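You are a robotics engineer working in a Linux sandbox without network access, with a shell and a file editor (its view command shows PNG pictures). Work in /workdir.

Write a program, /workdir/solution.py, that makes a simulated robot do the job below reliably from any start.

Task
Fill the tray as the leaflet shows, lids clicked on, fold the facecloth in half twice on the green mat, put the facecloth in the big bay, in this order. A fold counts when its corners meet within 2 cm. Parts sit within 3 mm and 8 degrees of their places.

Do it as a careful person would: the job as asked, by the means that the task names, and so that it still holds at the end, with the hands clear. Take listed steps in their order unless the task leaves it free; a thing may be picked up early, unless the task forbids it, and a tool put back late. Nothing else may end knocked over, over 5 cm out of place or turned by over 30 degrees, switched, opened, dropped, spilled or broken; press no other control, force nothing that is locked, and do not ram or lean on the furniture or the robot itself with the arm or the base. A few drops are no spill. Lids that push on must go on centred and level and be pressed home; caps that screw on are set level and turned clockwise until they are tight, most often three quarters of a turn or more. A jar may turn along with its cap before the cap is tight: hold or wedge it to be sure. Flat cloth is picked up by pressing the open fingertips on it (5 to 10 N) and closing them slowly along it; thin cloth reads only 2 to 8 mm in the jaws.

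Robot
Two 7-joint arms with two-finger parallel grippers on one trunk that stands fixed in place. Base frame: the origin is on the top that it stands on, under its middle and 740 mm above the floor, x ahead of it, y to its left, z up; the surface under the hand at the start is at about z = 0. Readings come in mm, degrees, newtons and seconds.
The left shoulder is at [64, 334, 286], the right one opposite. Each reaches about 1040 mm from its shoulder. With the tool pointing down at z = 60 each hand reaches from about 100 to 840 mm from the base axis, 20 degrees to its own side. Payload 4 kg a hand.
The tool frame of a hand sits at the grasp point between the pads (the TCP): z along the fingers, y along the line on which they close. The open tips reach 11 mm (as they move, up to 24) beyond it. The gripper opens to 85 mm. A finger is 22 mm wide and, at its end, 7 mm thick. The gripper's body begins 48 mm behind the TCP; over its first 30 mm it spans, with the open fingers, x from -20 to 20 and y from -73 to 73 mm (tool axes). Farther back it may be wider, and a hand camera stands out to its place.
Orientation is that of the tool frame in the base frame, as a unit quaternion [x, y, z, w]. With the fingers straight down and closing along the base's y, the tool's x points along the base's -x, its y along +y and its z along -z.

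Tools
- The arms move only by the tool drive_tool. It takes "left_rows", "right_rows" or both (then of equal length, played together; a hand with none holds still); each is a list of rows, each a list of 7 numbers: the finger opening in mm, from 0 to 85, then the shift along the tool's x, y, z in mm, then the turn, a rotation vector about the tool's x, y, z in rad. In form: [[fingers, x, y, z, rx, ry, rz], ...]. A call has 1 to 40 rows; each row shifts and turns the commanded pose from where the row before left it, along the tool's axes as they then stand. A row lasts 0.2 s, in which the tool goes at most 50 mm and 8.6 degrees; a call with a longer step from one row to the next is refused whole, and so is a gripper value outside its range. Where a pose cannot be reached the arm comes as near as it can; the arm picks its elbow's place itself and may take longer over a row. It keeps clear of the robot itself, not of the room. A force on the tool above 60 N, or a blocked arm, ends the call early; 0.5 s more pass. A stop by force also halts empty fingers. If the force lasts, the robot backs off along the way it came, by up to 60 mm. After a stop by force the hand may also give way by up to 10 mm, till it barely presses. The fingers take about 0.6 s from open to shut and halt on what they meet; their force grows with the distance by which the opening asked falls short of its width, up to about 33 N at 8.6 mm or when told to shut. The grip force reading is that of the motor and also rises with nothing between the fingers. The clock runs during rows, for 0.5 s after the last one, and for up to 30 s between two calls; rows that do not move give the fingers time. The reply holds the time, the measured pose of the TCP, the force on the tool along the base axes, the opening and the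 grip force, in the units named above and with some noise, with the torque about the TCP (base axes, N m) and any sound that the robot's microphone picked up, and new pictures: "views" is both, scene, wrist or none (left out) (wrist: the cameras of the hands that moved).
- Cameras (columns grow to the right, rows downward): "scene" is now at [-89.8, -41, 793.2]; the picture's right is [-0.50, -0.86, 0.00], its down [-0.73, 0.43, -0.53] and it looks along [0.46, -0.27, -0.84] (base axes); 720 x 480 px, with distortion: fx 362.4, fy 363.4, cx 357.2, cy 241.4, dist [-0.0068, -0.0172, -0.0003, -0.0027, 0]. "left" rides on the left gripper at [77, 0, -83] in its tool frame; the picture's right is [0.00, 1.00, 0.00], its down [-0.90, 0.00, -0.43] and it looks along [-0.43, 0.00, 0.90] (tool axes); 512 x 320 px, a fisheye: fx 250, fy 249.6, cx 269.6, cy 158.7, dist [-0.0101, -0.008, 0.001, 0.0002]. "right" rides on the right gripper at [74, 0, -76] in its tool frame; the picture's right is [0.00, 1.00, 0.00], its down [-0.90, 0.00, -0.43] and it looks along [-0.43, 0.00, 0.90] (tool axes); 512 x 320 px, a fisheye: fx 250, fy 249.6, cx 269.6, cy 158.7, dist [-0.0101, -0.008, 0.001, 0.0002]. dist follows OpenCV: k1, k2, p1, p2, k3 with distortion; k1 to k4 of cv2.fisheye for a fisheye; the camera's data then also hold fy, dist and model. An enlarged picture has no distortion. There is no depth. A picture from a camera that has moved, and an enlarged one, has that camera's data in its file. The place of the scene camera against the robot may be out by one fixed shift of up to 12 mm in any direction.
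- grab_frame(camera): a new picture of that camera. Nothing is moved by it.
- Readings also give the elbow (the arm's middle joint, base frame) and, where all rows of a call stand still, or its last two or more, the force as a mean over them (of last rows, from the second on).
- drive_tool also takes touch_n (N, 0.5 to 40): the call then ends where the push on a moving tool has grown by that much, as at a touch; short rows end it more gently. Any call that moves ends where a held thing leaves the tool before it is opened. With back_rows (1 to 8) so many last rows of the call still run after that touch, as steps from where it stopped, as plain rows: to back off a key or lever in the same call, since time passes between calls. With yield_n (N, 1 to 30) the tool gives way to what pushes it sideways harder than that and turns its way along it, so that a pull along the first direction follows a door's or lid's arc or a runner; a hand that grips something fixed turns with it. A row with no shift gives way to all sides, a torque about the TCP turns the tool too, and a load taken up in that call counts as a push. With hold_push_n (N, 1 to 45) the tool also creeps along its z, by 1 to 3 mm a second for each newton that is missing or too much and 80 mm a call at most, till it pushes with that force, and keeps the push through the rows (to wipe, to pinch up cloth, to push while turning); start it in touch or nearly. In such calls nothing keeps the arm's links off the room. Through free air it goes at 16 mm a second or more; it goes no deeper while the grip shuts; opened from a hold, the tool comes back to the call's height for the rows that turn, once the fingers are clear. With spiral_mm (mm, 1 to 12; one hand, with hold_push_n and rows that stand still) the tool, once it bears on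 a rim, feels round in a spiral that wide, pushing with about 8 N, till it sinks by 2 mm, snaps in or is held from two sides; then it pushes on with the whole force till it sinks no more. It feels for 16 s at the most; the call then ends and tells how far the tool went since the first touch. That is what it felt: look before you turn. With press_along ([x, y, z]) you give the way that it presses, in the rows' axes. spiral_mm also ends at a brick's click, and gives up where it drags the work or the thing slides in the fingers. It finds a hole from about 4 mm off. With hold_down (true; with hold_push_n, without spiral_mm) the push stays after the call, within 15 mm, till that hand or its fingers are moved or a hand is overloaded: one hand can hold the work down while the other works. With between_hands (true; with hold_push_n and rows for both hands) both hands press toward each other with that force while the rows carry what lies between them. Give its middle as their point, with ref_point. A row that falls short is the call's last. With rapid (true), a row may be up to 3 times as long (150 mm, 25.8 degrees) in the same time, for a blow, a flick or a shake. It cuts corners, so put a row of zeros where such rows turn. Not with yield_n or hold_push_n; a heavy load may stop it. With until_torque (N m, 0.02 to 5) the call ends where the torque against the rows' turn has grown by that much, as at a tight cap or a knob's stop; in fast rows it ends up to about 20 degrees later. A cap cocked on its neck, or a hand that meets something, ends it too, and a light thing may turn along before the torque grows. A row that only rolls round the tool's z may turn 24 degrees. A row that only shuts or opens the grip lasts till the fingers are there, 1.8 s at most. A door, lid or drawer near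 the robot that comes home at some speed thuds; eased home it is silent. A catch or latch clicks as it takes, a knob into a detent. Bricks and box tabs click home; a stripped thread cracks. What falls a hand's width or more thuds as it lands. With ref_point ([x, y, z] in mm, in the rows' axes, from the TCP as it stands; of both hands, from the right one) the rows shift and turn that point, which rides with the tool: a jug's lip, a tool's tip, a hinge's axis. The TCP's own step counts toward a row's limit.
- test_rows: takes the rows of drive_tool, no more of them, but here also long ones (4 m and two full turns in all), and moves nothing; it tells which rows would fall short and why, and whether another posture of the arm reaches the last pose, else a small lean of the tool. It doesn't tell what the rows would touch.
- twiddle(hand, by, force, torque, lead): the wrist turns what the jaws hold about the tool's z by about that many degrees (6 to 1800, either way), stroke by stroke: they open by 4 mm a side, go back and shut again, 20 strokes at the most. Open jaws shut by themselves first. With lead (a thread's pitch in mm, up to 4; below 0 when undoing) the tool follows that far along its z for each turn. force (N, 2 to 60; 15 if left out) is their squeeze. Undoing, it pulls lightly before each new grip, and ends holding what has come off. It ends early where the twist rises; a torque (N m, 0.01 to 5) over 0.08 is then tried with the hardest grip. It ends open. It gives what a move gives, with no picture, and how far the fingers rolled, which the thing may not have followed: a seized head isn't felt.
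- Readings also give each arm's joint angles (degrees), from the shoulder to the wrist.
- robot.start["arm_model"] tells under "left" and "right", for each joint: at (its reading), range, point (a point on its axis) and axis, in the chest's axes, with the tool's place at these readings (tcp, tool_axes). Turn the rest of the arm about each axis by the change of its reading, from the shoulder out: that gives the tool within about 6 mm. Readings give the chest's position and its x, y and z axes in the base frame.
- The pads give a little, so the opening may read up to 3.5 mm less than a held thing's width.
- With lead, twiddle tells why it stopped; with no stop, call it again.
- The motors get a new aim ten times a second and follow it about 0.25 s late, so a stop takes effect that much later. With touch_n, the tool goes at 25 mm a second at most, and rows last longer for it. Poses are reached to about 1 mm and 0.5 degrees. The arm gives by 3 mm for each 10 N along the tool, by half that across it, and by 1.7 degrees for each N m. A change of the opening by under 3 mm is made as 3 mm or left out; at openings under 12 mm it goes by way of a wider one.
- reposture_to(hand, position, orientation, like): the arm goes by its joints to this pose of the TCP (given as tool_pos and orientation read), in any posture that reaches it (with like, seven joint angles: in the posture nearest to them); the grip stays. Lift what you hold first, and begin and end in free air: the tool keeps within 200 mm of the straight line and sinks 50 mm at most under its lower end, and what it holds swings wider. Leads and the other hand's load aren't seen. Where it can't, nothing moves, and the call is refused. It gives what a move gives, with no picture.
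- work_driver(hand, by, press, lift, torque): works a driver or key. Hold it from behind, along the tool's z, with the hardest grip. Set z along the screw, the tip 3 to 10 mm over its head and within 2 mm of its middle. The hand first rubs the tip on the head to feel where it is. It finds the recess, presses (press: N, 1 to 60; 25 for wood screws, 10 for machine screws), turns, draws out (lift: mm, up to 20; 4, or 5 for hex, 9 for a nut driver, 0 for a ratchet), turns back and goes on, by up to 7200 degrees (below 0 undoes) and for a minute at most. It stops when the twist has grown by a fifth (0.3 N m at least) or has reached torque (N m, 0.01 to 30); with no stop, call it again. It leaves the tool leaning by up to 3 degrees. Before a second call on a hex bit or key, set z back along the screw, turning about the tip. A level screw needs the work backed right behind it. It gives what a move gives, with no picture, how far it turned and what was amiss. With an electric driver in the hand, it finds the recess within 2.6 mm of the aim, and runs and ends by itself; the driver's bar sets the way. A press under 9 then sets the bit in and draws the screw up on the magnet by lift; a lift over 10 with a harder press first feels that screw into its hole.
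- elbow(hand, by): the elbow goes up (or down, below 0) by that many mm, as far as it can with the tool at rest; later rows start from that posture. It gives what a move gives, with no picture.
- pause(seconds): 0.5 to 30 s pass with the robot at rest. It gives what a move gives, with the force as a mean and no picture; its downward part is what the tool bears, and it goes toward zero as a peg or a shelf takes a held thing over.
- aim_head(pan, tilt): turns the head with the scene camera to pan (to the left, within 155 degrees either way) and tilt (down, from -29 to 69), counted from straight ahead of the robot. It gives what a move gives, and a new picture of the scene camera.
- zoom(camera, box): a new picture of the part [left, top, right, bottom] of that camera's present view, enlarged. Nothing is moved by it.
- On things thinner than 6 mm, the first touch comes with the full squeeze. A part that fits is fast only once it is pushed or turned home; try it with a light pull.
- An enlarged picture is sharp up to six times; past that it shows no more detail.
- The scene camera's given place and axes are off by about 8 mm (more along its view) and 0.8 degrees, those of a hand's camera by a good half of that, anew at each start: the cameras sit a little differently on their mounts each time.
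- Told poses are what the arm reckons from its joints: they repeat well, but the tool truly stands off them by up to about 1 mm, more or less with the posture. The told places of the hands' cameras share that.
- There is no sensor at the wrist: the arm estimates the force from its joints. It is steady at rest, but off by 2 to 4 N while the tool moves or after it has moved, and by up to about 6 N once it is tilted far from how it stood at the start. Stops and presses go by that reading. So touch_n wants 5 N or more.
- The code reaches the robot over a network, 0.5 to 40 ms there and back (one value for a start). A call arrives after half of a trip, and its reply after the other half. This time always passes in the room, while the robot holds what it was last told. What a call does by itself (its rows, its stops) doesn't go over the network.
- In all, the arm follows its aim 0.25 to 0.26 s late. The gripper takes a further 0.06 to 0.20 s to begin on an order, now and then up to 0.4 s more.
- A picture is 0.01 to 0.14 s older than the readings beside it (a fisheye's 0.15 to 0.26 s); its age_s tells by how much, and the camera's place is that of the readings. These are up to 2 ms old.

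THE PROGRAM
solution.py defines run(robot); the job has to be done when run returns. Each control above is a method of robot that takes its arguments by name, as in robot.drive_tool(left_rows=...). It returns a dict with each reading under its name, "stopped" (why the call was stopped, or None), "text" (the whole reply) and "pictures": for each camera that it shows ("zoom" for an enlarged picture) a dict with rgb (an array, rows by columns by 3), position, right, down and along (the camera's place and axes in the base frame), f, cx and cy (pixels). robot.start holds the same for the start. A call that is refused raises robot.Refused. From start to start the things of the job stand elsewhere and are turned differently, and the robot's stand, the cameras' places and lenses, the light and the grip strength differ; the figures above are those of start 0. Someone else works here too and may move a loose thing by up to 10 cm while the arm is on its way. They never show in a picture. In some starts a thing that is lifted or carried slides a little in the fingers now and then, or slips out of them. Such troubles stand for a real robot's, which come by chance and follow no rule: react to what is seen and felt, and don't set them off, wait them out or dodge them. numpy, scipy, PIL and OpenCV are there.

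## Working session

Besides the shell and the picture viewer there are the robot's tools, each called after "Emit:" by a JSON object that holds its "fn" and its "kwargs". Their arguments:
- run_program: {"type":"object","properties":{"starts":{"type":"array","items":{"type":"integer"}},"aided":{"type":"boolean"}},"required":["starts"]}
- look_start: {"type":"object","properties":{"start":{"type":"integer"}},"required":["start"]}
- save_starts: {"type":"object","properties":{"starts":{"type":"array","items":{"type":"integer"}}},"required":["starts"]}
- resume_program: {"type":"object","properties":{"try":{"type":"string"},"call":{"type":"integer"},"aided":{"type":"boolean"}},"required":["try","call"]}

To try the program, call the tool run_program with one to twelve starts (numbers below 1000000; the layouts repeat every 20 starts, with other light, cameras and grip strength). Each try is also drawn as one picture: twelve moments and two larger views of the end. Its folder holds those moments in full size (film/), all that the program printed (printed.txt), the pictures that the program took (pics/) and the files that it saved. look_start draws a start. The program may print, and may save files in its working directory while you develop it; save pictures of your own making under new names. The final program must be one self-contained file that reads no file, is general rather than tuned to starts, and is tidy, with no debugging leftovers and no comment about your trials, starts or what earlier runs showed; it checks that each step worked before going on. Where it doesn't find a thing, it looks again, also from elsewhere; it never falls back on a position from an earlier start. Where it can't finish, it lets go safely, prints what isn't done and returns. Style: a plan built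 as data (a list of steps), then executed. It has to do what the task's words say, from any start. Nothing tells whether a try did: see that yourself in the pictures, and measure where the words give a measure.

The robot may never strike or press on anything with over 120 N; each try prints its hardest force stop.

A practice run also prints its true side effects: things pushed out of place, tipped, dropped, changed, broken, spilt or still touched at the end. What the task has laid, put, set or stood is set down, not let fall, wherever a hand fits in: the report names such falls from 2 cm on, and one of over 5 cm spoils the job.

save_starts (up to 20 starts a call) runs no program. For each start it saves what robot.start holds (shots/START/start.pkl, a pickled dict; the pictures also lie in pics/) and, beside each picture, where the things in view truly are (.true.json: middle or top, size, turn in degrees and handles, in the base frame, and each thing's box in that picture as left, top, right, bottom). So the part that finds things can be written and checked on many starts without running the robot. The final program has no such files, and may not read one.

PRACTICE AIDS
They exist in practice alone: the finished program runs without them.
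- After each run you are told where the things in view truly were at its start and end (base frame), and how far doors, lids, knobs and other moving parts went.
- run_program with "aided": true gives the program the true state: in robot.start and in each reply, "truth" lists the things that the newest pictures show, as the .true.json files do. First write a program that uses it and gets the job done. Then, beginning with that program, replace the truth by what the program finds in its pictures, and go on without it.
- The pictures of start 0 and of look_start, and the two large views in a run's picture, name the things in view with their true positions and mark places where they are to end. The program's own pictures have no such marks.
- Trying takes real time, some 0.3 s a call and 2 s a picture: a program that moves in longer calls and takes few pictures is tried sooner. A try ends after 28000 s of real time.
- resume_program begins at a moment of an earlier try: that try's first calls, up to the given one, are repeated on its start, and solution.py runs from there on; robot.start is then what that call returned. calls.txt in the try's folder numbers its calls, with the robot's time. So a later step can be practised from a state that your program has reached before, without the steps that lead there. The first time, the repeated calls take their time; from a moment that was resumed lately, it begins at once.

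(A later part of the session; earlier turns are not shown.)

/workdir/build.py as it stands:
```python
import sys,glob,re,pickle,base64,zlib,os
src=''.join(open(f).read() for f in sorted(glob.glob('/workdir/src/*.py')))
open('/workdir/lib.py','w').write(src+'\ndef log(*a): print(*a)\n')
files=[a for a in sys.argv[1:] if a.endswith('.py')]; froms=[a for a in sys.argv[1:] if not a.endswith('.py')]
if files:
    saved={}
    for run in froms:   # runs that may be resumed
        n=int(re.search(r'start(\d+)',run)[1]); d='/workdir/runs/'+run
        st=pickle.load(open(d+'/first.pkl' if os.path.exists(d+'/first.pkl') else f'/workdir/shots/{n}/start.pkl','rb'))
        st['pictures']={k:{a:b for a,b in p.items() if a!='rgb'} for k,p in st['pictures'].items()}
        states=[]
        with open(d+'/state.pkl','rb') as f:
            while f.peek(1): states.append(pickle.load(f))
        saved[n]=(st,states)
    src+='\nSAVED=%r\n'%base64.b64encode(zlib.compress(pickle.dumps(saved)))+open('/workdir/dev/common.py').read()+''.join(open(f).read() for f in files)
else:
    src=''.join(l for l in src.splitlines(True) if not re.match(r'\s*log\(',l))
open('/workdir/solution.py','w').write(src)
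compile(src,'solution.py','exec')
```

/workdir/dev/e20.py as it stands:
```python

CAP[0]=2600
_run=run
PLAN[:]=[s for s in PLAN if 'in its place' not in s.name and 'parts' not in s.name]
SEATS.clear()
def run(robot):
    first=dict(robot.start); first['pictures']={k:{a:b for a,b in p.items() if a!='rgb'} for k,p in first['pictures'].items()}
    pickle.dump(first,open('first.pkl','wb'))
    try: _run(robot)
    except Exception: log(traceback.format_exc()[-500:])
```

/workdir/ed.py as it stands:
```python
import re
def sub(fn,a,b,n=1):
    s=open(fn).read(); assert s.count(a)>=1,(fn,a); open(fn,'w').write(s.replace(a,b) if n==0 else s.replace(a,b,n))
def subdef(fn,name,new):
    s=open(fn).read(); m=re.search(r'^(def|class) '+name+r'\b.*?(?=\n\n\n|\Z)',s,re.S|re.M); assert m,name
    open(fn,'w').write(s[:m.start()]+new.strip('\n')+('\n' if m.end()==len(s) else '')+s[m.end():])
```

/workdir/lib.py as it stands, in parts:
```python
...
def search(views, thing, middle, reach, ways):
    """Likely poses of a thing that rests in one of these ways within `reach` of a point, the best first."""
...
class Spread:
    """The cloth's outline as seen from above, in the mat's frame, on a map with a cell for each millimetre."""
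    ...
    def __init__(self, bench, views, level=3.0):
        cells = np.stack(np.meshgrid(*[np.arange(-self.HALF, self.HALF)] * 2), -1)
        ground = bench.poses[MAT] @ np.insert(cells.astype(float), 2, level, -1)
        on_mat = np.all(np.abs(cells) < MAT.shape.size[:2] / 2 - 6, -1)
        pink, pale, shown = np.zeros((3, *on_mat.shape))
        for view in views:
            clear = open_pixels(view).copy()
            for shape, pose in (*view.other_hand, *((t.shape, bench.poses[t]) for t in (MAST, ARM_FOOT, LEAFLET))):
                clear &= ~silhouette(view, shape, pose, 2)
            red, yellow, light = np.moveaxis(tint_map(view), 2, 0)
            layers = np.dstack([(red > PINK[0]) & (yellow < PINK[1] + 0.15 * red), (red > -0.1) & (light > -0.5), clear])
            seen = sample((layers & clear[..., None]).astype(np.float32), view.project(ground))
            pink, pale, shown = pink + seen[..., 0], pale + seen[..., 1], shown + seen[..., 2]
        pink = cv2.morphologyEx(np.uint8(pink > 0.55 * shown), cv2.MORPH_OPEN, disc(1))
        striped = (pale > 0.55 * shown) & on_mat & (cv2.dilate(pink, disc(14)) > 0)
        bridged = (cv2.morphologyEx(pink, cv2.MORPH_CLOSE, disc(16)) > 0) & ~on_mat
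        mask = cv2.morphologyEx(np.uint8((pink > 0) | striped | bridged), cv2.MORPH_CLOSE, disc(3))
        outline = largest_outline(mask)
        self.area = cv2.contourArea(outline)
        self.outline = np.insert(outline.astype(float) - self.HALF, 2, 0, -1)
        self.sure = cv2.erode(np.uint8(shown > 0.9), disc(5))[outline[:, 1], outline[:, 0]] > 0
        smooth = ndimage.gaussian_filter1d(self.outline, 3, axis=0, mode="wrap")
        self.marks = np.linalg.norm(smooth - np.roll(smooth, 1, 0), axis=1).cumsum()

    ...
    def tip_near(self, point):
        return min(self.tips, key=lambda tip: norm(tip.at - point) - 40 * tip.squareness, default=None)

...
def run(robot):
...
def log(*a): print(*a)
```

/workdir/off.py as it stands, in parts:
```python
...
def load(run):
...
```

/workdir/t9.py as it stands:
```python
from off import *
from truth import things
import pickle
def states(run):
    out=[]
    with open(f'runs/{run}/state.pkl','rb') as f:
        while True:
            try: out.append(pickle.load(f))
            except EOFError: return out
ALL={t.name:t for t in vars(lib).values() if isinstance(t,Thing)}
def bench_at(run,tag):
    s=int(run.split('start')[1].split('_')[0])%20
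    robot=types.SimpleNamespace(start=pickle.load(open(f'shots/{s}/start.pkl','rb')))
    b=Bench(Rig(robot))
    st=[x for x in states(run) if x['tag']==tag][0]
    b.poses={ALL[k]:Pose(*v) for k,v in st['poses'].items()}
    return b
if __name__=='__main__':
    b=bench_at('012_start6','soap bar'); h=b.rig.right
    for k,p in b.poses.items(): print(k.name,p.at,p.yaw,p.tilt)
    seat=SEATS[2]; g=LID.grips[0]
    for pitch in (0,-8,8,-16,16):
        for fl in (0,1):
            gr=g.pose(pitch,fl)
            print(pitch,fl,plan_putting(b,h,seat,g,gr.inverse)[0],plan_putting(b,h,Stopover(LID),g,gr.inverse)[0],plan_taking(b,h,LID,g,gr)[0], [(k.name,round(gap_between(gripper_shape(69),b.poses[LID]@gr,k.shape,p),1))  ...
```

```bash
cd /workdir; python3 - <<'EOF'
from ed import *
sub('src/g_cloth.py','MAT.shape.size[:2] / 2 - 6, -1)','MAT.shape.size[:2] / 2 - 13, -1)')
EOF
cat lib.py
cat > fk.py <<'EOF'
"""errors of the four looks at the hem, against the final truth"""
from t9 import *
import re,pickle
def T(l):
    m=re.search(r'T(\[\[.*?\]\])',l); return np.array(eval(m[1]),float) if m else None
N=lambda l:int(re.search(r' n(\d+)',l)[1])
E=[];M=[]
for f in sorted(sum((glob.glob(f'runs/{r}*/log.txt') for r in sys.argv[1:]),[])):
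    L=[l for l in open(f).read().split('\n') if not l.startswith('   lines')]; run=f.split('/')[1]; vs=None
    for i,l in enumerate(L):
        if not (l.startswith('  gap left') and L[i-1].startswith('  corner right') and L[i-2].startswith('  corner left')): continue
        if vs is None: vs={v.n:v for v in load(run)}; b=bench_at(run,'stage')
        g=re.findall(r'\b[lr](\d):(\d+)',L[i-1]); tl,tr=int(g[0][0]),int(g[1][0]); bl=(2*tl-tr)%4; br=(2*tr-tl)%4
        c=T(l); e=[];m=[]
        if c is None: continue
        for k in (i-11,i-8,i-5,i-2):
            for s,bo in enumerate((bl,br)):
                t=T(L[k+s]); tip=Spread(b,[vs[N(L[k+s])]],5).tip_near(t[bo]*[1,1,0]); e.append((tip.at-t[bo])[:2] if tip else [99,99]); m.append((c[bo]-t[bo])[:2])
        E.append(e);M.append(m); print(run[:3],run[9:],np.array(e).round().astype(int).ravel(),'moved',np.array(m)[:4].round().astype(int).ravel())
E=np.array(E);M=np.array(M); print('med err',np.median(E,0).ravel().round(1),'\nmad',1.5*np.median(abs(E-np.median(E,0)),0).ravel().round(1),'\nmove',M.mean(0).ravel().round(1),'\nsd',M.std(0).ravel().round(1))
EOF
python3 build.py dev/e20.py; time python3 fk.py 033 034 035
```

```text
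"""Packs a wash set: fills the tray, folds the facecloth twice and lays it in the big bay."""
import contextlib
import functools
import itertools
from dataclasses import dataclass

import cv2
import numpy as np
from scipy import ndimage, optimize
from scipy.spatial.transform import Rotation

UP = np.array([0.0, 0.0, 1.0])


class StepFailed(Exception):
    """A step could not be done, or its check did not pass."""


class Slipped(StepFailed):
    def __init__(self):
        super().__init__("what the hand held has left it")


# ---------------------------------------------------------------- geometry

def unit(v):
    v = np.asarray(v, float)
    return v / np.maximum(np.linalg.norm(v, axis=-1, keepdims=True), 1e-9)


def norm(v):
    return float(np.linalg.norm(v))


def wrap(angle, period=360.0):
    return (angle + period / 2) % period - period / 2


def heading(v):
    return float(np.degrees(np.arctan2(v[1], v[0])))


def toward(angle):
    return np.array([np.cos(np.radians(angle)), np.sin(np.radians(angle)), 0.0])


def at_height(p, z):
    return np.array([p[0], p[1], z], float)


def turn(vector):
    return Rotation.from_rotvec(vector).as_matrix()


def turn_z(angle):
    return turn(UP * np.radians(angle))


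def turn_between(a, b):
    """The rotation vector, in the axes of a, that takes the axes a to the axes b."""
    return Rotation.from_matrix(a.T @ b).as_rotvec()


def hand_axes(facing, lean=0.0, lean_to=0.0):
    """Fingers down with the camera toward `facing`; the wrist then leans by `lean` toward `lean_to`."""
    x = toward(facing)
    down = np.column_stack([x, np.cross(-UP, x), -UP])
    return turn(toward(lean_to + 90) * np.radians(lean)) @ down


def split_axes(axes):
    """A hand's axes as its facing and its lean (a rotation vector)."""
    axis = np.cross(-UP, axes[:, 2])
    lean = unit(axis) * np.arctan2(norm(axis), -axes[2, 2])
    return heading(turn(-lean) @ axes[:, 0]), lean


class Pose:
    """A place with axes. `pose @ x` takes points or another pose from its frame to the outer one."""

    def __init__(self, at=(0, 0, 0), axes=None):
        self.at = np.array(at, float)
        self.axes = np.eye(3) if axes is None else axes

    def __matmul__(self, other):
        if isinstance(other, Pose):
            return Pose(self @ other.at, self.axes @ other.axes)
        return np.asarray(other, float) @ self.axes.T + self.at

    @property
    def inverse(self):
        return Pose(-self.at @ self.axes, self.axes.T)

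    @property
    def yaw(self):
        return heading(self.axes[:, 0])

    @property
    def tilt(self):
        return float(np.degrees(np.arccos(np.clip(self.axes[2, 2], -1, 1))))

    def shifted(self, by):
        return Pose(self.at + by, self.axes)

    def raised(self, by):
        return self.shifted(UP * by)

    def angle_to(self, other):
        return float(np.degrees(norm(turn_between(self.axes, other.axes))))


def standing(x, y, z=0.0, yaw=0.0):
    return Pose((x, y, z), turn_z(yaw))


# ---------------------------------------------------------------- pictures

class View:
    """An undistorted picture of a hand's camera. Its pose follows that camera's mount correction."""

    def __init__(self, picture, hand):
        self.rgb = np.asarray(picture["rgb"], np.uint8)
        self.f = float(picture["f"])
        self.middle = np.array([picture["cx"], picture["cy"]], float)
        self.told_eye = np.array(picture["position"], float)
        self.told_axes = camera_axes(picture)
        self.mount, self.table_tint = hand.mount, hand.table_tint
        self.tool = Pose(hand.pose.at, self.told_axes @ hand.camera.axes.T)
        self.opening = hand.width
        self.other_hand = hand.other.bodies()
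        self.memo = {}

    @property
    def eye(self):
        return self.told_eye + self.told_axes @ self.mount[:3]

    @property
    def axes(self):
        return self.told_axes @ turn(np.radians(self.mount[3:]))

    def project(self, points):
        local = (np.asarray(points, float) - self.eye) @ self.axes
        return local[..., :2] / np.maximum(local[..., 2:], 1e-3) * self.f + self.middle

    def rays(self, pixels):
        flat = (np.asarray(pixels, float) - self.middle) / self.f
        return unit(np.concatenate([flat, np.ones_like(flat[..., :1])], -1) @ self.axes.T)

    def on_level(self, pixels, z):
        rays, eye = self.rays(pixels), self.eye
        return eye + rays * (z - eye[2]) / np.minimum(rays[..., 2:], -1e-3)

    def frames(self, pixels, border=2):
        size = np.array(self.rgb.shape[1::-1])
        return np.all((pixels >= border) & (pixels <= size - 1 - border), -1)


def camera_axes(picture):
    return Rotation.from_matrix(np.column_stack([picture[k] for k in ("right", "down", "along")])).as_matrix()


def sample(image, pixels):
    """Bilinear values of an image at an array of (column, row) pixels."""
    flat = np.clip(pixels, -1e4, 1e4).astype(np.float32).reshape(-1, 2)
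    grid = np.concatenate([flat, np.zeros((1024 - len(flat) % 1024, 2), np.float32)]).reshape(-1, 1024, 2)
    values = cv2.remap(image, grid, None, cv2.INTER_LINEAR, borderMode=cv2.BORDER_REPLICATE)
    return values.reshape((-1,) + image.shape[2:])[:len(flat)].reshape(pixels.shape[:-1] + image.shape[2:])


def disc(radius):
    return cv2.getStructuringElement(cv2.MORPH_ELLIPSE, (2 * radius + 1,) * 2)


def per_view(function):
    """Works a picture's derived map out only once."""
    @functools.wraps(function)
    def remembered(view, *arguments):
        if (function, arguments) not in view.memo:
            view.memo[function, arguments] = function(view, *arguments)
        return view.memo[function, arguments]
    return remembered


def tints(rgb):
    """Logs of red over green, of green over blue and of the brightness."""
    logs = np.log(cv2.GaussianBlur(rgb.astype(np.float32), (0, 0), 1) + 6)
    return np.dstack([logs[..., 0] - logs[..., 1], logs[..., 1] - logs[..., 2], logs.max(2)])


def usual_tint(rgb):
    """A first guess of the table's tint: the middle of the brighter half of a picture."""
    values = tints(np.asarray(rgb)).reshape(-1, 3)
    return np.median(values[values[:, 2] > np.median(values[:, 2])], 0)


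# Each paint against the table: its palest tint, its deepest tint, a tolerance, and its range of brightness.
PAINTS = {
    "wood": ((0.14, 0.19), (0.25, 0.37), 0.06, (-1.3, 1.0)),
    "brown": ((0.14, 0.08), (0.32, 0.26), 0.05, (-2.0, -0.2)),
    "horn": ((0.22, 0.10), (0.45, 0.32), 0.07, (-3.0, -0.7)),
    "teal": ((-0.3, 0.02), (-0.9, 0.09), 0.08, (-1.2, 1.0)),
    "mat": ((-0.26, -0.02), (-0.34, -0.02), 0.06, (-2.0, -0.4)),
    "cream": ((0.005, 0.04), (0.04, 0.10), 0.03, (0.0, 1.0)),
    "blue": ((-0.22, -0.33), (-0.7, -0.8), 0.09, (-1.6, 0.6)),
    "sky": ((-0.12, -0.15), (-0.3, -0.33), 0.05, (-0.9, 1.0)),
    "orange": ((0.21, 0.42), (0.4, 1.3), 0.07, (-0.8, 1.0)),
    "red": ((0.4, 0.09), (1.2, 0.06), 0.12, (-1.2, 1.0)),
    "white": ((0.12, 0.08), (-0.03, -0.1), 0.05, (-0.6, 1.0)),
    "paper": ((-0.02, -0.1), (0.08, 0.08), 0.06, (-0.3, 1.0)),
    "": ((0.0, 0.0), (0.1, 0.1), 0.1, (-3.0, 1.0)),
}


@per_view
def tint_map(view):
    return tints(view.rgb) - view.table_tint.astype(np.float32)


@per_view
def burnt_out(view):
    """For each pixel and colour, from 0 to 1, whether it is brighter than the camera can show."""
    return np.clip((cv2.GaussianBlur(view.rgb.astype(np.float32), (0, 0), 1) - 248) / 5, 0, 1)


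@per_view
def paint_map(view, paint):
    """For each pixel, from 0 to 1, how much it looks like this paint. Pale paints may be burnt out."""
    pale, deep, tolerance, brightness = (np.float32(value) for value in PAINTS[paint])
    tint, light = tint_map(view)[..., :2] - pale, tint_map(view)[..., 2]
    if np.abs(pale).max() < 0.13:
        tint += np.clip(-tint, 0, 0.25 * burnt_out(view)[..., :2])
    share = np.clip(tint @ (deep - pale) / np.sum((deep - pale) ** 2), 0, 1)
    miss = np.sum((tint - share[..., None] * (deep - pale)) ** 2, -1) / tolerance ** 2
    return np.exp(-0.5 * (miss + ((light - np.clip(light, *brightness)) / 0.35) ** 2))


# ---------------------------------------------------------------- the robot

UPPER_ARM, FOREARM, WRIST_TO_TCP = 421.0, 314.0, 309.5
ROW_TIME = 0.2
FAST, STEADY, CARRYING, SLOW = 230.0, 130.0, 90.0, 50.0


def tip_reach(opening):
    """How far the fingertips stand beyond the TCP at this opening."""
    return float(np.interp(opening, [0, 20, 40, 60, 70, 85], [24.0, 24.1, 22.5, 19.0, 16.4, 11.0]))


class Hand:
    def __init__(self, rig, side):
        self.rig, self.side = rig, side
        start = rig.robot.start
        points = np.array(start["arm_model"][side]["point"]) + start["chest position"]
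        self.shoulder = at_height(points[0], points[1][2])
        self.lens = start["pictures"][side]
        self.camera = self.pose.inverse @ Pose(self.lens["position"], camera_axes(self.lens))
        self.wrist = wrist_shape(self.camera.at)
        self.mount = np.zeros(6)
        self.table_tint = usual_tint(self.lens["rgb"])
        self.fingers = 85.0

    @property
    def other(self):
        return self.rig.left if self is self.rig.right else self.rig.right

    def reading(self, name):
        return np.array(self.rig.readings[f"{self.side}_{name}"], float)

    @property
    def pose(self):
        return Pose(self.reading("tool_pos"), Rotation.from_quat(self.reading("orientation")).as_matrix())

    @property
    def width(self):
        return float(self.reading("width"))

    @property
    def force(self):
        return self.reading("ft_force")

    def outward(self, point):
        return heading(np.asarray(point) - self.shoulder)

    def wrist_angles(self, pose):
        """The forearm's twist, the wrist's bend and the hand's roll at this pose, with the elbow up."""
        span = pose @ [0, 0, -WRIST_TO_TCP] - self.shoulder
        length, out = norm(span), toward(heading(span))
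        cosine = (length ** 2 + FOREARM ** 2 - UPPER_ARM ** 2) / (2 * length * FOREARM)
        dip = np.arccos(np.clip(cosine, -1, 1)) - np.arcsin(span[2] / length)
        forearm = [-UP * np.cos(dip) - out * np.sin(dip), [-out[1], out[0], 0], out * np.cos(dip) - UP * np.sin(dip)]
        (_, _, xz), (_, _, yz), (zx, zy, zz) = np.array(forearm) @ pose.axes
        return np.degrees([np.arctan2(yz, xz), np.arccos(np.clip(zz, -1, 1)), np.arctan2(zy, zx)])

    def roll(self, pose):
        """How far the camera is turned from facing away from the shoulder; the joint ends at 175."""
        return self.wrist_angles(pose)[2]

    def slack(self, pose):
        """The least room, in mm or degrees, that the joints have at this pose."""
        length = norm(pose @ [0, 0, -WRIST_TO_TCP] - self.shoulder)
        twist, bend, roll = np.abs(self.wrist_angles(pose))
        return min(UPPER_ARM + FOREARM - 6 - length, length - 262, 110 - twist, 114 - bend, bend - 12, 155 - roll)

    def leaned(self, point, facing, room=8):
        """The most upright pose at this point that the arm reaches with some room."""
        poses = [Pose(point, hand_axes(facing, sign * lean, self.outward(point)))
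                 for lean in range(0, 61, 3) for sign in (-1, 1)]
        return next((p for p in poses if self.slack(p) >= room), None) or max(poses, key=self.slack)

    def drawn_in(self, pose):
        """This pose, drawn toward the shoulder as far as the arm's length asks."""
        span = pose @ [0, 0, -WRIST_TO_TCP] - self.shoulder
        excess = norm(span[:2]) - np.sqrt(max((UPPER_ARM + FOREARM - 11) ** 2 - span[2] ** 2, 0))
        return pose.shifted(-toward(heading(span)) * max(excess, 0))

    def between(self, start, goal):
        """The straight way between two poses as a function of the share gone, and its turn in degrees."""
        (facing, lean), (goal_facing, goal_lean) = split_axes(start.axes), split_axes(goal.axes)
        rolled = self.roll(goal) - self.roll(start)
        swing = rolled + wrap(goal_facing - facing - rolled)

        def pose_at(share):
            return Pose(start.at + (goal.at - start.at) * share,
                        turn(lean + (goal_lean - lean) * share) @ hand_axes(facing + swing * share))
        return pose_at, abs(swing) * 0.3 + np.hypot(swing * 0.7, np.degrees(norm(goal_lean - lean)))

    def move(self, *poses, speed=FAST, fingers=None, rest=0, **options):
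        if fingers is not None:
            self.fingers = float(np.clip(fingers, 0, 85))
        return self.rig.move({self: poses}, speed, rest, **options)

    def shift(self, by, **options):
        return self.move(self.pose.shifted(by), **options)

    def settle_at(self, pose, within=0.35):
        """Goes to a pose nearby and takes out what is left of the error."""
        for _ in range(3):
            if norm(self.pose.at - pose.at) < within and self.pose.angle_to(pose) < 0.4:
                break
            self.move(pose, speed=SLOW, rest=1)

    def tuck_elbow(self):
        """Turns an elbow that has drifted back to its place, a little away from the other arm."""
        angles = self.reading("joint angles")
        drift = angles[2] - (40 if self is self.rig.left else -10)
        if abs(drift) > 28:
            like = angles - drift * np.array([0.75, 0, 1, 0, -0.3, 0, 0])
            with contextlib.suppress(StepFailed):
                self.rig.call("reposture_to", hand=self.side, position=self.reading("tool_pos").tolist(),
                              orientation=self.reading("orientation").tolist(), like=like.tolist())
            log('  tuck', self.side, angles.round(), self.reading("joint angles").round())

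    def set_fingers(self, opening, rows=1, rest=1, **options):
        steps = list(np.linspace(min(self.width, 85), opening, rows + 1)[1:]) + [opening] * rest
        self.fingers = float(opening)
        return self.rig.drive({self: [[w, 0, 0, 0, 0, 0, 0] for w in np.clip(steps, 0, 85)]}, **options)

    def stay(self, rows, **options):
        return self.rig.drive({self: [[self.fingers, 0, 0, 0, 0, 0, 0]] * rows}, **options)

    def press_down(self, force, rows, **options):
        return self.stay(rows, hold_push_n=force, press_along=(-UP @ self.pose.axes).tolist(), **options)

    def bodies(self):
        return [(gripper_shape(round(self.width)), self.pose), (self.wrist, self.pose)]

    def gap_to_other(self, pose, other_pose=None, limit=30.0):
        """The room between both hands at these poses."""
        for pair in itertools.product(*((gripper_shape(40), hand.wrist) for hand in (self, self.other))):
            limit = gap_between(pair[0], pose, pair[1], other_pose or self.other.pose, limit)
        return limit

    def look(self, point=None, radius=None):
        """An enlarged picture around a point, or a wide one of all that lies before the fingers."""
        height, width = self.lens["rgb"].shape[:2]
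        middle, half = np.array([self.lens["cx"], 140.0]), 140.0
        if point is not None:
            local = (self.pose @ self.camera).inverse @ point - self.mount[:3]
< truncated lines 379-2258 >
...expected, inward, level=5.0):
    """Looks past a hand that holds the cloth for a corner that lies on the mat; returns its place or None."""
    tip = Spread(bench, [hand.look(bench.poses[MAT] @ (expected + inward * 50), 120)], level).tip_near(expected)
    log('  corner', hand.side, tip and tip.at[:2], cloth_truth(bench))
    return tip.at if tip and norm(tip.at - expected) < 50 else None


def see_hem(bench, hem):
    """Both hands' cameras find the hem that lies about here; returns its frame or None."""
    ends = [see_corner(bench, hand, hem @ [side * CLOTH_SIDE / 2, 0, 0], toward(hem.yaw - 90 - side * 30))
            for hand, side in ((bench.rig.left, -1), (bench.rig.right, 1))]
    if any(end is None for end in ends) or abs(norm(ends[1] - ends[0]) - CLOTH_SIDE) > 12:
        return None
    return standing(*np.mean(ends, 0), heading(ends[1] - ends[0]))


def fold_hem_over(bench):
    """Lays half of the cloth down and brings the held corners onto the other two; returns those, or None."""
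    rig, hands = bench.rig, (bench.rig.left, bench.rig.right)
    span, far = CLOTH_SIDE - 2 * CORNER_MARGIN, min(far_limit(bench), 162)
    facings = hang_between(bench, span, far, 277)
    lead(bench, side_by_side(rig, span, [(-23, 130)]), facings, 180, rest=1)
    hem = max(hand.width for hand in hands) < ONE_LAYER and see_hem(bench, standing(20, far - 10))
    if not hem:
        lead(bench, side_by_side(rig, span, [(-23, 80)]), facings)
        let_go(*hands)
        return None
    for way in ([(-130, 102), (-85, 66), (-58, 34)], [(-43, 22)], [(-40, 18)]):
        lead(bench, side_by_side(rig, span, way, hem @ standing(-SHEAR, -7)), [hem.yaw] * 2, CARRYING, rest=1)
        hem = see_hem(bench, hem) or hem
    let_go(*hands)
    return [OpenCorner(hem @ [side * CLOTH_SIDE / 2, 0, 0], -hem.axes[:, 1], -side * hem.axes[:, 0]) for side in (-1, 1)]


def smooth_strip(bench, corners):
    """Lifts the once folded cloth by its spine and lays it down again, which takes out humps and flaps."""
    rig = bench.rig
    spine = standing(*np.mean([c.at + c.to_spine * c.depth for c in corners], 0), heading(corners[0].along_hem))
    if all(pinch(bench, hand, spine @ [x, -6, 0], [spine.yaw + 90], 40, 8) for hand, x in ((rig.left, -118), (rig.right, 118))):
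        span, end = norm(hand_line(bench)), standing(20, 20)
        facings = [facing_of(bench, hand) - spine.yaw for hand in (rig.left, rig.right)]
        for way, frame in (([(37, 50), (97, 115)], spine), ([(75, 85), (25, 14)], end)):
            lead(bench, side_by_side(rig, span, way, frame), facings, CARRYING)
        for corner, side in zip(corners, (-1, 1)):
            corner.at = end @ [side * CLOTH_SIDE / 2, corner.depth, 0]
            corner.to_spine, corner.along_hem = toward(-90), -side * toward(0)
    if holds_cloth(rig.left):
        let_go(*filter(holds_cloth, (rig.left, rig.right)))


def strip_is_neat(bench):
    """Whether the corners of the first fold meet, if need be after taking out a hump or a flap."""
    for may_smooth in (True, False):
        gap = max(corner_gap(bench, *pair, 6) for pair in zip((bench.rig.left, bench.rig.right), bench.open_corners))
        log('GAP', 6, gap, true_gap(bench))
        if gap < CORNERS_MEET and all(corner.scatter[0] < 12 for corner in bench.open_corners):
            return True
        if not may_smooth or gap == np.inf:
            return False
        smooth_strip(bench, bench.open_corners)


def fetch_cloth(bench):
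    """Takes a cloth that was folded or stowed amiss by its top layer, and draws it out over the mat."""
    right, mat = bench.rig.right, bench.poses[MAT]
    park(bench, bench.rig.left)
    for _ in range(3):
        right.fingers = 85.0
        middle = Spread(bench, [bench.look_from(right, mat @ [150, 70, 420], mat.yaw + 90)], 15).outline.mean(0)
        for point in middle + sorted(grid(30, 30), key=norm):
            point[2] = BIG_BAY.at[2] * bench.is_over_tray(mat @ point)
            caught = pinch(bench, right, point, [0, 90], SMALL_PINCH)
            if caught is not None:
                break
        if caught:
            draw_out(bench, right)
            let_go(right)
            return


def first_fold(bench):
    """Works the cloth open till a hem lies bare on the far side, then on the near side, and folds that one over."""
    if bench.open_corners:
        fetch_cloth(bench)
    bare = rough = 0
    while bench.rig.readings["t"] < PATIENCE:
        park(bench, bench.rig.right)
        spread = watch_cloth(bench, bench.rig.left)
        bench.rig.left.tuck_elbow()
        hem = bare and spread.hem(bare)
        if not hem and rough < 2:
            hem, bare, rough = spread.rough_hem(), 1, rough + 1
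        log('stage', rough, bare if hem else 0, save(bench, 'stage'), *[h.reading('joint angles').round() for h in (bench.rig.left, bench.rig.right)])
        try:
            if not hem or not take_hem(bench, hem, *((14, 44, 0) if bare > 0 else (-0.5, 46, 2))):
                open_cloth(bench, watch_cloth(bench, bench.rig.left) if hem else spread)
                bare, rough = 1, 0
            elif bare > 0:
                lay_away(bench)
                bare = -1
            else:
                bench.open_corners = fold_hem_over(bench)
                if bench.open_corners and strip_is_neat(bench):
                    return
                bare = 0 if bench.open_corners else 1
        except Slipped:
            put_cloth_down(bench)
            bare = 0
    raise StepFailed("the first fold did not come right")


def take_spine(bench, corner):
    """Pinches the twice folded cloth at the middle of its spine; returns that place, with x pointing out of the cloth."""
    spine = standing(*(corner.at + corner.to_spine * corner.depth + corner.along_hem * 76)[:2], 0,
                     heading(corner.to_spine))
    park(bench, bench.rig.left)
    if not pinch(bench, bench.rig.right, spine @ [8, 0, 0], [spine.yaw + 180], 46, 12):
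        raise Slipped
    return spine


def smooth_square(bench, corner, lift):
    """Lifts the twice folded cloth by its spine and draws it along: flaps fall open, and the upper layers fall back."""
    right, spine = bench.rig.right, take_spine(bench, corner)
    for way in ([(-35, 0, 30), (-25 - 0.4 * lift, 0, lift)], [(20, 0, 42), (45, 0, 14)]):
        lead(bench, {right: spine @ way}, [facing_of(bench, right)], CARRYING)
    let_go(right)
    park(bench, right)
    corner.at = corner.at + corner.to_spine * 68


def second_fold(bench):
    """The right hand takes the right end of the strip and lays it on the left one."""
    right, (start, end) = bench.rig.right, (corner.at for corner in bench.open_corners)
    hem = standing(*start, heading(end - start))
    length = norm(end - start)
    park(bench, bench.rig.left)
    if not pinch(bench, right, hem @ [length + 2, -60, 0], [hem.yaw + 180], 52, 5):
        raise Slipped
    facing = facing_of(bench, right)
    for way in ([(length - 66, 50), (length - 110, 94), (150, 106), (96, 77)], [(53, 34)]):
        lead(bench, {right: hem @ [(x, -60, z) for x, z in way]}, [facing], CARRYING, rest=1)
        start = see_corner(bench, right, hem.at, toward(hem.yaw - 20), 11)
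        hem = hem if start is None else standing(*start, hem.yaw)
    let_go(right)
    park(bench, right)
    corner = OpenCorner(hem @ [SHEAR, 0, 0], hem.axes[:, 0], -hem.axes[:, 1])
    bench.open_corners = [corner]
    for may_smooth in (True, True, False):
        gap = corner_gap(bench, bench.rig.left, corner, 12)
        log('GAP', 12, gap, true_gap(bench))
        if gap < CORNERS_MEET:
            return
        has_flap = corner.scatter[0] > 32
        if not may_smooth or gap == np.inf or not (has_flap or corner.overhang > 12):
            raise StepFailed("the corners of the second fold do not meet")
        smooth_square(bench, corner, 80 if has_flap else 36)


def stow_cloth(bench):
    """Draws the folded cloth by its spine over the tray's wall into the big bay."""
    right, corner = bench.rig.right, bench.open_corners[0]
    spine, bay = take_spine(bench, corner), bench.poses[MAT].inverse @ bench.poses[TRAY] @ BIG_BAY
    way = [spine @ (-15, 0, 35), *(bay @ [(-150, 0, 45), (-60, 0, 45), (35, 0, 42), (52, 0, 16)])]
    lead(bench, {right: way}, [90 + bay.yaw], CARRYING)
    let_go(right)
    corner.at, corner.to_spine, corner.along_hem = bay @ (-74, 78, -8), bay.axes[:, 0], -bay.axes[:, 1]
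    gap = corner_gap(bench, right, corner, 20)
    outline = bay.inverse @ Spread(bench, [right.look(bench.poses[MAT] @ bay.at, 170)], 28).outline
    log('STOWED', gap, true_gap(bench), outline.min(0), outline.max(0))
    if np.any(np.abs(outline[:, :2]) > BIG_BAY_SIZE / 2 + 8):
        raise StepFailed("the facecloth does not lie within the big bay")
    if gap > CORNERS_MEET:
        raise StepFailed("the facecloth's corners do not meet in the big bay")


# ---------------------------------------------------------------- the plan

@dataclass(frozen=True)
class Step:
    """If its action fails, the plan goes on from `back` steps before it, `retries` times at most."""
    name: str
    action: object
    back: int = 0
    retries: int = 1


def clear_hands(bench):
    """Sets down what the hands still hold, and takes them away from the work."""
    hand = bench.rig.right
    if MAT in bench.poses:
        put_cloth_down(bench)
        for either in (hand, hand.other):
            park(bench, either)
        return
    if hand.width > hand.fingers + 1.5:
        hand.move(Pose(at_height(hand.pose.at, 25), hand.pose.axes), speed=SLOW, touch_n=6)
        hand.set_fingers(min(hand.width + 12, 85))
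    hand.move(hand.drawn_in(Pose(at_height(hand.pose.at, 240), hand.pose.axes)), speed=STEADY)


PLAN = [
    Step("find the tray", find_tray),
    Step("find the leaflet", find_leaflet),
    Step("find the parts", find_parts),
    Step("set the left camera on the tray", post_watcher),
    *(Step(f"put the {seat.part.name} in its place", functools.partial(put_in_place, seat=seat)) for seat in SEATS),
    Step("check the filled tray", check_tray),
    Step("find the green mat", find_mat),
    Step("fold the facecloth in half", first_fold),
    Step("fold it in half again", second_fold, back=1, retries=4),
    Step("find the big bay", check_tray),
    Step("put the facecloth in the big bay", stow_cloth, back=3, retries=3),
    Step("check the packed tray", check_tray),
]


def run(robot):
    bench = Bench(Rig(robot))
    failures, done = [0] * len(PLAN), 0
    while done < len(PLAN):
        step = PLAN[done]
        try:
            log('STEP', step.name, NCALL[0], bench.rig.readings['t'], time.time() - T0, save(bench, step.name), TAG.__setitem__(0, step.name))
            step.action(bench)
            done += 1
        except StepFailed as reason:
            print(f"Could not {step.name}: {reason}.")
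            log('FAILED', reason)
            failures[done] += 1
            if failures[done] > step.retries:
                break
            done -= step.back
            with contextlib.suppress(StepFailed):
                clear_hands(bench)
    with contextlib.suppress(StepFailed):
        clear_hands(bench)
    print("Not done: " + "; ".join(step.name for step in PLAN[done:]) + "." if PLAN[done:] else "The job is done.")
    log('END', bench.rig.readings['t'], time.time() - T0)

def log(*a): print(*a)
033 144 [ -2   4   0   3  -6   1   0   0 -11   1   2   0   1   1   1   1] moved [0 0 0 1 0 0 0 1]
033 145 [  1   3   0   2   1   2   3   1   0   2 -22  -1  -2   1 -14  -1] moved [ 4 33  2 -5  5 31  2 -1]
033 146 [ 3  1  0  0  3  2  1  0 -2  2  0  2  8  1  0  2] moved [-2  0 -4  8 -2  0 -3  7]
033 148 [  0   4   1   2  -2   3   0  -1  -5   3   1   1  -3   3 -19   0] moved [-1  0 -3  6 -1  0 -4  5]
033 149 [  2  -3   0   4   4  -3   1   2  -2  -3   0   4   0  -3 -22   0] moved [-2 -2 -2 10 -2 -1 -2  8]
033 150 [-1  0  1  0 -4  2  2  0  0  3  2  0  1  3  2  1] moved [-3  2 -4  5 -2  2 -4  5]
033 151 [ 2  0 -1  1  1  0  0  0 -4  0  0  1 -4 -1  0  2] moved [-2  4 -4  5 -2  4 -4  5]
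033 152 [ 1  5 -2  3 -1  3  0  0 -8  2  0  1 -8  2 -1  1] moved [-2  7 -2  2 -2  7 -2  2]
033 153 [  1   3  -1   1   1   1   0   0  -6   0   1   2  -4   0 -19  -1] moved [ 0  0 -1  4  0  0 -1  4]
033 154 [  0   1   1   4   0  -1   1   3  -4  -2   2   3  -4  -1 -17   1] moved [ 1  2 -1  4  1  2 -1  4]
033 155 [ 0  4  0  3  1  3  1  2 -6  2  2  2 -4  2  2  5] moved [-2  2  0  6 -2  2  0  6]
034 157 [  1   2   1   1   5 -60   2   1  -1   2   2   1  -4   3   2   1] moved [ 1 15  1 -5  1 10  0  0]
034 158 [  3  -3  -1   1   2  -2   1 -61  -2  -3  -2   1  -4  -3   0   2] moved [ 0  0 -3 -1  0  0 -3 -1]
034 161 [-3  0  1  2 -4 -2  0  1 -9 -2  1  1 -8 -2  1  0] moved [-1  2  0  1 -2  1 -2  2]
034 162 [ -2   0   2   2  -4   0   2   1 -10   0   1   0  -4  -2   3   1] moved [-2  4 -1  3 -2  4 -1  3]
034 163 [ 0 -2 -1  2  3 -2  1  1 -6 -2  1  1 -6 -1  1  2] moved [-1  3 -3 -3 -1  3 -2 -1]
034 168 [ 2  6 -1  1  1  3  0 -1 -2  4  1 -1 -4  3  2  0] moved [-3 13 -2 -8 -3 11 -2 -7]
034 169 [ -4   5   2   2  -4   3   2   1 -10   3   2   2 -12   5   1   0] moved [-4  5  0  2 -3  4 -1  4]
034 171 [  3   6  -1   3   6 -53  -1   1   1   3   0   0  -1   4   0   2] moved [ 1 13  1 -7  1  9  0 -4]
035 172 [-1  7  1  5 -1  5  2  1 -6  4  2  1 -6  4  1 -1] moved [-3  5 -1  1 -3  3 -1  1]
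035 173 [-1  1  4  0 -2  1  4 -1 -2 -1  3 -1 -2 -1  4 -1] moved [-1  1  0 -1  0  0  0  0]
035 174 [ 0  4  1  0 -1  1  0 -1 -4  1  0 -1 -7  0  0 -1] moved [-1  7  0 -3 -1  4 -1  1]
035 175 [ -4   1   2   3  -6   0   2   1 -12   1   2   1 -13   1   2   1] moved [-1  1  1  0 -1  1  0  0]
035 175 [-5 -1  1  5 -5 -1  1  3 -6 -3  2  3 -5 -1  2  2] moved [-1  0  2 -3  0  0  2 -3]
035 176 [ -1  -3   1   1  -2  -1   2   2 -11  -1   1   3  -9  -2   1   2] moved [-1  3 -2  0 -1  3 -2  2]
035 177 [-1  5  0  2 -2  3  0  1 -5  4  0  1 -7  4  0  0] moved [-1  4  0 -1 -2  3 -1  0]
035 179 [ 1  2  0  4 -1  0  1  1 -5 -1  0  3 -6  1  1  3] moved [ -1  26  -2 -11  -1  19  -2  -4]
035 180 [-4 -2  1  1 -4 -3  2  1 -4 -3  2  1 -4 -4  1  1] moved [-1  9  0 -6  0  4  0  0]
035 180 [ -5   1   2   4 -13  -5   2   2 -19  -6   2   1 -20  -7   2   1] moved [1 0 0 0 0 0 0 0]
035 181 [ -3   6   1   3  -3   4   1   0 -10   4   2   0 -11   4   2   0] moved [-3  6  0 -2 -3  4 -1  0]
035 181 [-3  4 -1  3 -3  3  0 -1 -2  2  1 -2 -3  1  0 -1] moved [1 2 0 0 1 2 0 0]
035 183 [-2 -2  2  2 -2 -2  2  2 -3 -4  1  2 -4 -3  2  1] moved [ 0 -1  0  6  0 -1  0  7]
035 183 [-4  0  0  1 -4 -1  0  1 -3 -4  2  1 -4 -4  1  1] moved [ 0  0  1 -1  0  0  1 -1]
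med err [-0.6  1.5  0.5  2.2 -1.7  0.4  0.9  1.  -4.9  0.6  1.2  0.9 -4.1  0.6  1.1  1. ] 
mad [2.55 3.6  1.2  1.35 3.3  3.6  1.05 1.2  4.2  3.45 0.9  1.35 3.   3.3  1.5  1.2 ] 
move [-0.9  5.  -0.8  0.2 -0.8  4.  -1.1  1.4 -0.9  2.4 -0.7  0.5 -0.2 -0.2  0.2 -0.3] 
sd [1.6 7.5 1.6 4.7 1.6 6.3 1.5 3.4 1.3 3.5 1.4 2.2 0.8 0.4 0.5 0.7]
real	0m49.287s
user	0m47.498s
sys	0m3.178s
```

```bash
cd /workdir; python3 - <<'EOF'
import re
def show(fn,*names):
    s=open(fn).read()
    for n in names:
        m=re.search(r'^(def|class) '+n+r'\b.*?(?=\n\n\n|\Z)',s,re.S|re.M)
        if m: print(m[0],'\n')
for f in ('src/e_bench.py','src/d_fit.py','src/f_parts.py'): show(f,'post_watcher','calibrate','refine','find_tray')
EOF
grep -n "^def \|^class " src/d_fit.py; grep -n "MAT" src/c_shapes.py; grep -h "calib\|mount" runs/035_start17[2-9]/log.txt | cut -c1-200
```

```text
def post_watcher(bench):
    """Sets the left hand where its camera sees the tray's seats from the side, and corrects that camera's mount."""
    hand, tray = bench.rig.left, bench.poses[TRAY]
    seats = tray @ [0, -100, 20]
    gaze = hand.outward(seats)
    for point in ([-270, 120, 170], [-250, 100, 200]):
        bench.travel(hand, Pose(tray @ point, hand_axes(gaze - 120, -24, gaze)), rest=3)
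        views = [hand.look(tray.at, 260), hand.look(seats, 125), hand.look(tray @ [55, -100, 20], 65)]
        balance_colours(views[0], tray @ [260, 0, 0] + grid(150, 10))
        _, support = calibrate(views, tray, tray_known=True)
        log('watcher', hand.mount, support, hand.table_tint * 100, hand.reading('joint angles'))
        if support > 0.4:
            return
    raise StepFailed("the left camera could not be set on the tray") 

def calibrate(views, tray, tray_known=False):
    """Corrects the camera's mount on the tray; returns the tray's pose and how well the pictures support it."""
    mount, fits = views[0].mount, []
    for shape, depth in itertools.product((TRAY.shape, Shape(*RINGS)), (0, -7, 7, -14, 14)):
        mount[:] = [0, 0, depth, 0, 0, 0]
        pose, _ = fit_mount(views, shape, tray, (24, 16, 8), tray_known)
        fits.append((*fit_mount(views, TRAY.shape, pose, (6, 4, 3, 2, 1, 1), tray_known), mount.copy()))
    pose, support, mount[:] = max(fits, key=lambda fit: fit[1])
    return pose, support 

def find_tray(bench):
    """Finds the tray, and corrects the right camera's mount on its seats."""
    hand = bench.rig.right
    first = hand.outward(hand.pose.at)
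    for swing in (0, 30, -30, 60, 90):
        view = bench.look_from(hand, at_height(hand.shoulder + toward(first + swing) * 430, LOOKOUT_HEIGHT + 30))
        if bench.spot([view], TRAY, view.on_level(view.middle, 0), 250):
            middle = bench.poses[TRAY].at
            view = bench.look_from(hand, middle + toward(hand.outward(middle)) * 50 + UP * (LOOKOUT_HEIGHT + 30))
            balance_colours(view, middle + grid(260, 12))
            if bench.spot([view], TRAY, middle, 150):
                break
    else:
        raise StepFailed("the tray was not found")
    for _ in range(3):
        seats, views = bench.poses[TRAY] @ [0, -100, 15], []
        for roll, height in ((0, 170), (100, 160), (95, 110), (0, 100), (-95, 110)):
            hand.move(Pose(seats + UP * height, hand_axes(hand.outward(seats) + roll)), rest=2)
            views.append(hand.look(seats, 115))
        bench.poses[TRAY], support = calibrate(views, bench.poses[TRAY])
        log('mount', hand.mount, support, bench.poses[TRAY].at, bench.poses[TRAY].yaw, hand.table_tint * 100)
        if support > 0.5:
            return
    raise StepFailed("the tray's seats could not be measured") 

def refine(views, shape, pose, reach, play=ON_TABLE, screens=(), frame=None):
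    """Lays a shape's edges on the pictures'. `play` is how far it may go along and about the frame's axes."""
    frame = frame or Pose(pose @ shape.middle)
    ways = frame.axes.T[np.argsort(play[:3])[1:]]
    total = np.zeros(6)

    def moved(change):
        return frame @ Pose(change[:3], turn(np.radians(change[3:]))) @ frame.inverse @ pose

    for span in (reach, max(reach / 2.5, 1), max(reach / 6, 0.8)):
        now = moved(total)
        scans = [s for s in (scan_shape(v, shape, now, span * 1.8, screens) for v in views) if len(s.points) > 5]
        if not scans:
            break
        slopes = slopes_of(lambda change: np.concatenate(
            [s.shift_to(moved(total + change) @ (now.inverse @ s.points)) for s in scans]), 6)
        slide = best_slide(scans, span, ways)
        start = np.concatenate([s.shift_to(s.points + slide) for s in scans])
        blurs = np.maximum(span * np.array([0.4, 0.3, 0.25, 0.2, 0.2]), 0.3)
        total += solve_scans(scans, slopes, start, blurs, 8 / np.square(play), total)[0]
    return moved(total) 

9:def gradients(view):
16:def edge_evidence(over, beside):
23:def edge_maps(view, blur):
31:def silhouette(view, shape, pose, grow=0):
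42:def open_pixels(view):
49:def tally(view, maps, points, layers=0):
56:def unscreened(view, points, screens):
64:def match(views, thing, pose, slides=np.zeros((1, 3)), tolerance=0.8, screens=()):
90:def grid(reach, step):
95:def search_step(thing):
99:def turned_ways(thing, rest, first, last):
105:def search(views, thing, middle, reach, ways):
125:def paint_spots(views, thing, middle, reach, known):
141:def climb(views, thing, pose, tolerances, screens=()):
158:def search_tumbled(views, thing, spot):
171:def busyness(views, thing, pose, screens):
183:def right_way_up(views, thing, pose, screens):
195:def levelled(thing, pose):
206:class EdgeScan:
245:def slopes_of(function, count):
250:def solve_scans(scans, slopes, shifts, blurs, stiffness, pull=0.0):
261:def scan_shape(view, shape, pose, reach, screens=()):
269:def best_slide(scans, reach, ways=((1, 0, 0), (0, 1, 0))):
283:def refine(views, shape, pose, reach, play=ON_TABLE, screens=(), frame=None):
306:def fit_mount(views, shape, pose, reaches, pose_known=False):
259:MAT = Thing("green mat", "mat", 180, Shape(block(380, 360, -0.1, 0, paint="mat").only(upper=True)))
mount [-2. 1. 9.8 -0.3 0.1 0.1] 0.71 [399.7 -485. 0.] -44.99 [3.5 14.7 531.6]
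mount [2.3 4.1 -6.2 0. 0.2 0.1] 0.7 [400.6 -486.1 -0.] -45.55 [6.7 15.7 500.7]
mount [1. -0. -6.3 -0.5 0.4 0.2] 0.71 [399. -483.9 -0.] -45.17 [9.6 20.8 502.2]
mount [0.3 -3.5 9.7 -0.1 0.1 0.] 0.68 [401. -484.5 -0.] -45.13 [3.7 14.5 511.2]
mount [-2.9 5.5 -5.7 -0.2 -0.1 -0.] 0.72 [399.9 -483.8 0.] -44.96 [8.7 20.1 538.7]
mount [-1.6 2.6 8.7 -0.4 -0. 0.] 0.7 [398.9 -484.4 0.] -44.53 [7.9 18.1 518.6]
mount [4.3 -0. 7.3 -0.2 0.2 0.] 0.72 [398.7 -484.5 -0.] -45.04 [3.6 9.7 527.9]
mount [-0.1 5. 4.4 0. 0.3 0.1] 0.72 [399.2 -483.5 0.] -44.78 [5.5 15.6 524.5]
```

```bash
cd /workdir; sed -n 250,260p src/d_fit.py; sed -n 306,330p src/d_fit.py; grep -h "watcher" runs/035_start1*/log.txt | cut -c1-60; grep -n "def look_from" -A8 src/e_bench.py
```

```text
def solve_scans(scans, slopes, shifts, blurs, stiffness, pull=0.0):
    """The change of parameters that lays the scanned points on edges, starting from these shifts."""
    cuts = np.cumsum([len(s.points) for s in scans])[:-1]
    for blur in blurs:
        found, weights = np.hstack([s.nearest(part, blur) for s, part in zip(scans, np.split(shifts, cuts))])
        weighted = slopes.T * weights
        change = np.linalg.solve(weighted @ slopes + np.diag(stiffness), weighted @ found - stiffness * pull)
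        shifts = slopes @ change
    return change, weights


def fit_mount(views, shape, pose, reaches, pose_known=False):
    """Corrects the mount of the camera that took these views of one fixed thing; returns its pose and the support."""
    mount = views[0].mount
    for reach in reaches:
        scans = [scan_shape(v, shape, pose, reach * 1.5) for v in views]

        def moved(change):
            return standing(*(pose.at[:2] + change[6:8]), pose.at[2], pose.yaw + change[8])

        def shifts_by(change):
            mount[:] += change[:6]
            shifts = [s.shift_to(moved(change) @ (pose.inverse @ s.points)) for s in scans]
            mount[:] -= change[:6]
            return np.concatenate(shifts)

        start = np.concatenate([s.shift_to(s.points + best_slide([s], reach)) for s in scans])
        stiffness = np.array([5.0] * 3 + [500.0] * 3 + [1e9 if pose_known else 1e-3] * 3)
        change, weights = solve_scans(scans, slopes_of(shifts_by, 9), start, [max(reach / 12, 0.4)] * 4,
                                      stiffness, np.r_[mount, 0, 0, 0])
        mount += change[:6]
        pose = moved(change)
    return pose, float(weights.mean())
watcher [0.9 -4.3 -1.1 0.3 -0.3 0.2] 0.62 [4. 15.2 536.6] [5
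watcher [-2.5 -1.6 3. 0. -0.7 0.9] 0.59 [6.8 17.7 518.9] [54
watcher [-2. 0.8 3.4 0.1 -0. 0.3] 0.64 [7.8 19.3 512.2] [56.
watcher [7.1 3.4 1.8 -0.1 0.5 -0.5] 0.59 [11. 19.8 511.8] [5
watcher [1.6 0.6 -1.8 -0.3 -0. -0.] 0.6 [9.4 20.1 539.6] [51
watcher [-2.8 -0.1 2.6 -0.1 0.5 -0.4] 0.61 [4.7 13.3 521.3] 
watcher [-1.1 -2.8 -8. -0. -0.3 0.2] 0.6 [4.4 12.8 529.] [51
watcher [3.4 -1.3 2.1 -0.2 0. 0.2] 0.58 [5.7 15.3 516.8] [60
watcher [-1.9 1.6 7.1 -0.2 0.3 0.3] 0.61 [5.9 14.8 535.8] [5
watcher [3.4 1.7 2.4 -0.3 -0.3 0.1] 0.61 [7.9 21.8 513.7] [6
watcher [-4.3 -1.4 -2.5 0.3 -0.3 0.3] 0.63 [4.8 13.4 520.3] 
watcher [-2.1 7.6 -4.6 -0. 0.1 -0.4] 0.59 [9.7 18.2 525.5] [
120:    def look_from(self, hand, point, facing=None):
121-        self.travel(hand, hand.leaned(point, hand.outward(point) if facing is None else facing))
122-        return hand.look()
123-
124-    def spot(self, views, thing, middle, reach, ways=None, needed=SEEN):
125-        """Searches the views for a thing and notes its pose; tells whether it was there."""
126-        tolerance = max(1.0, thing.shape.radius / 60)
127-        ways = ways or turned_ways(thing, Pose(), 0, thing.period)
128-        own = [thing, *(rider for rider, carrier in self.carriers.items() if carrier is thing)]
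```

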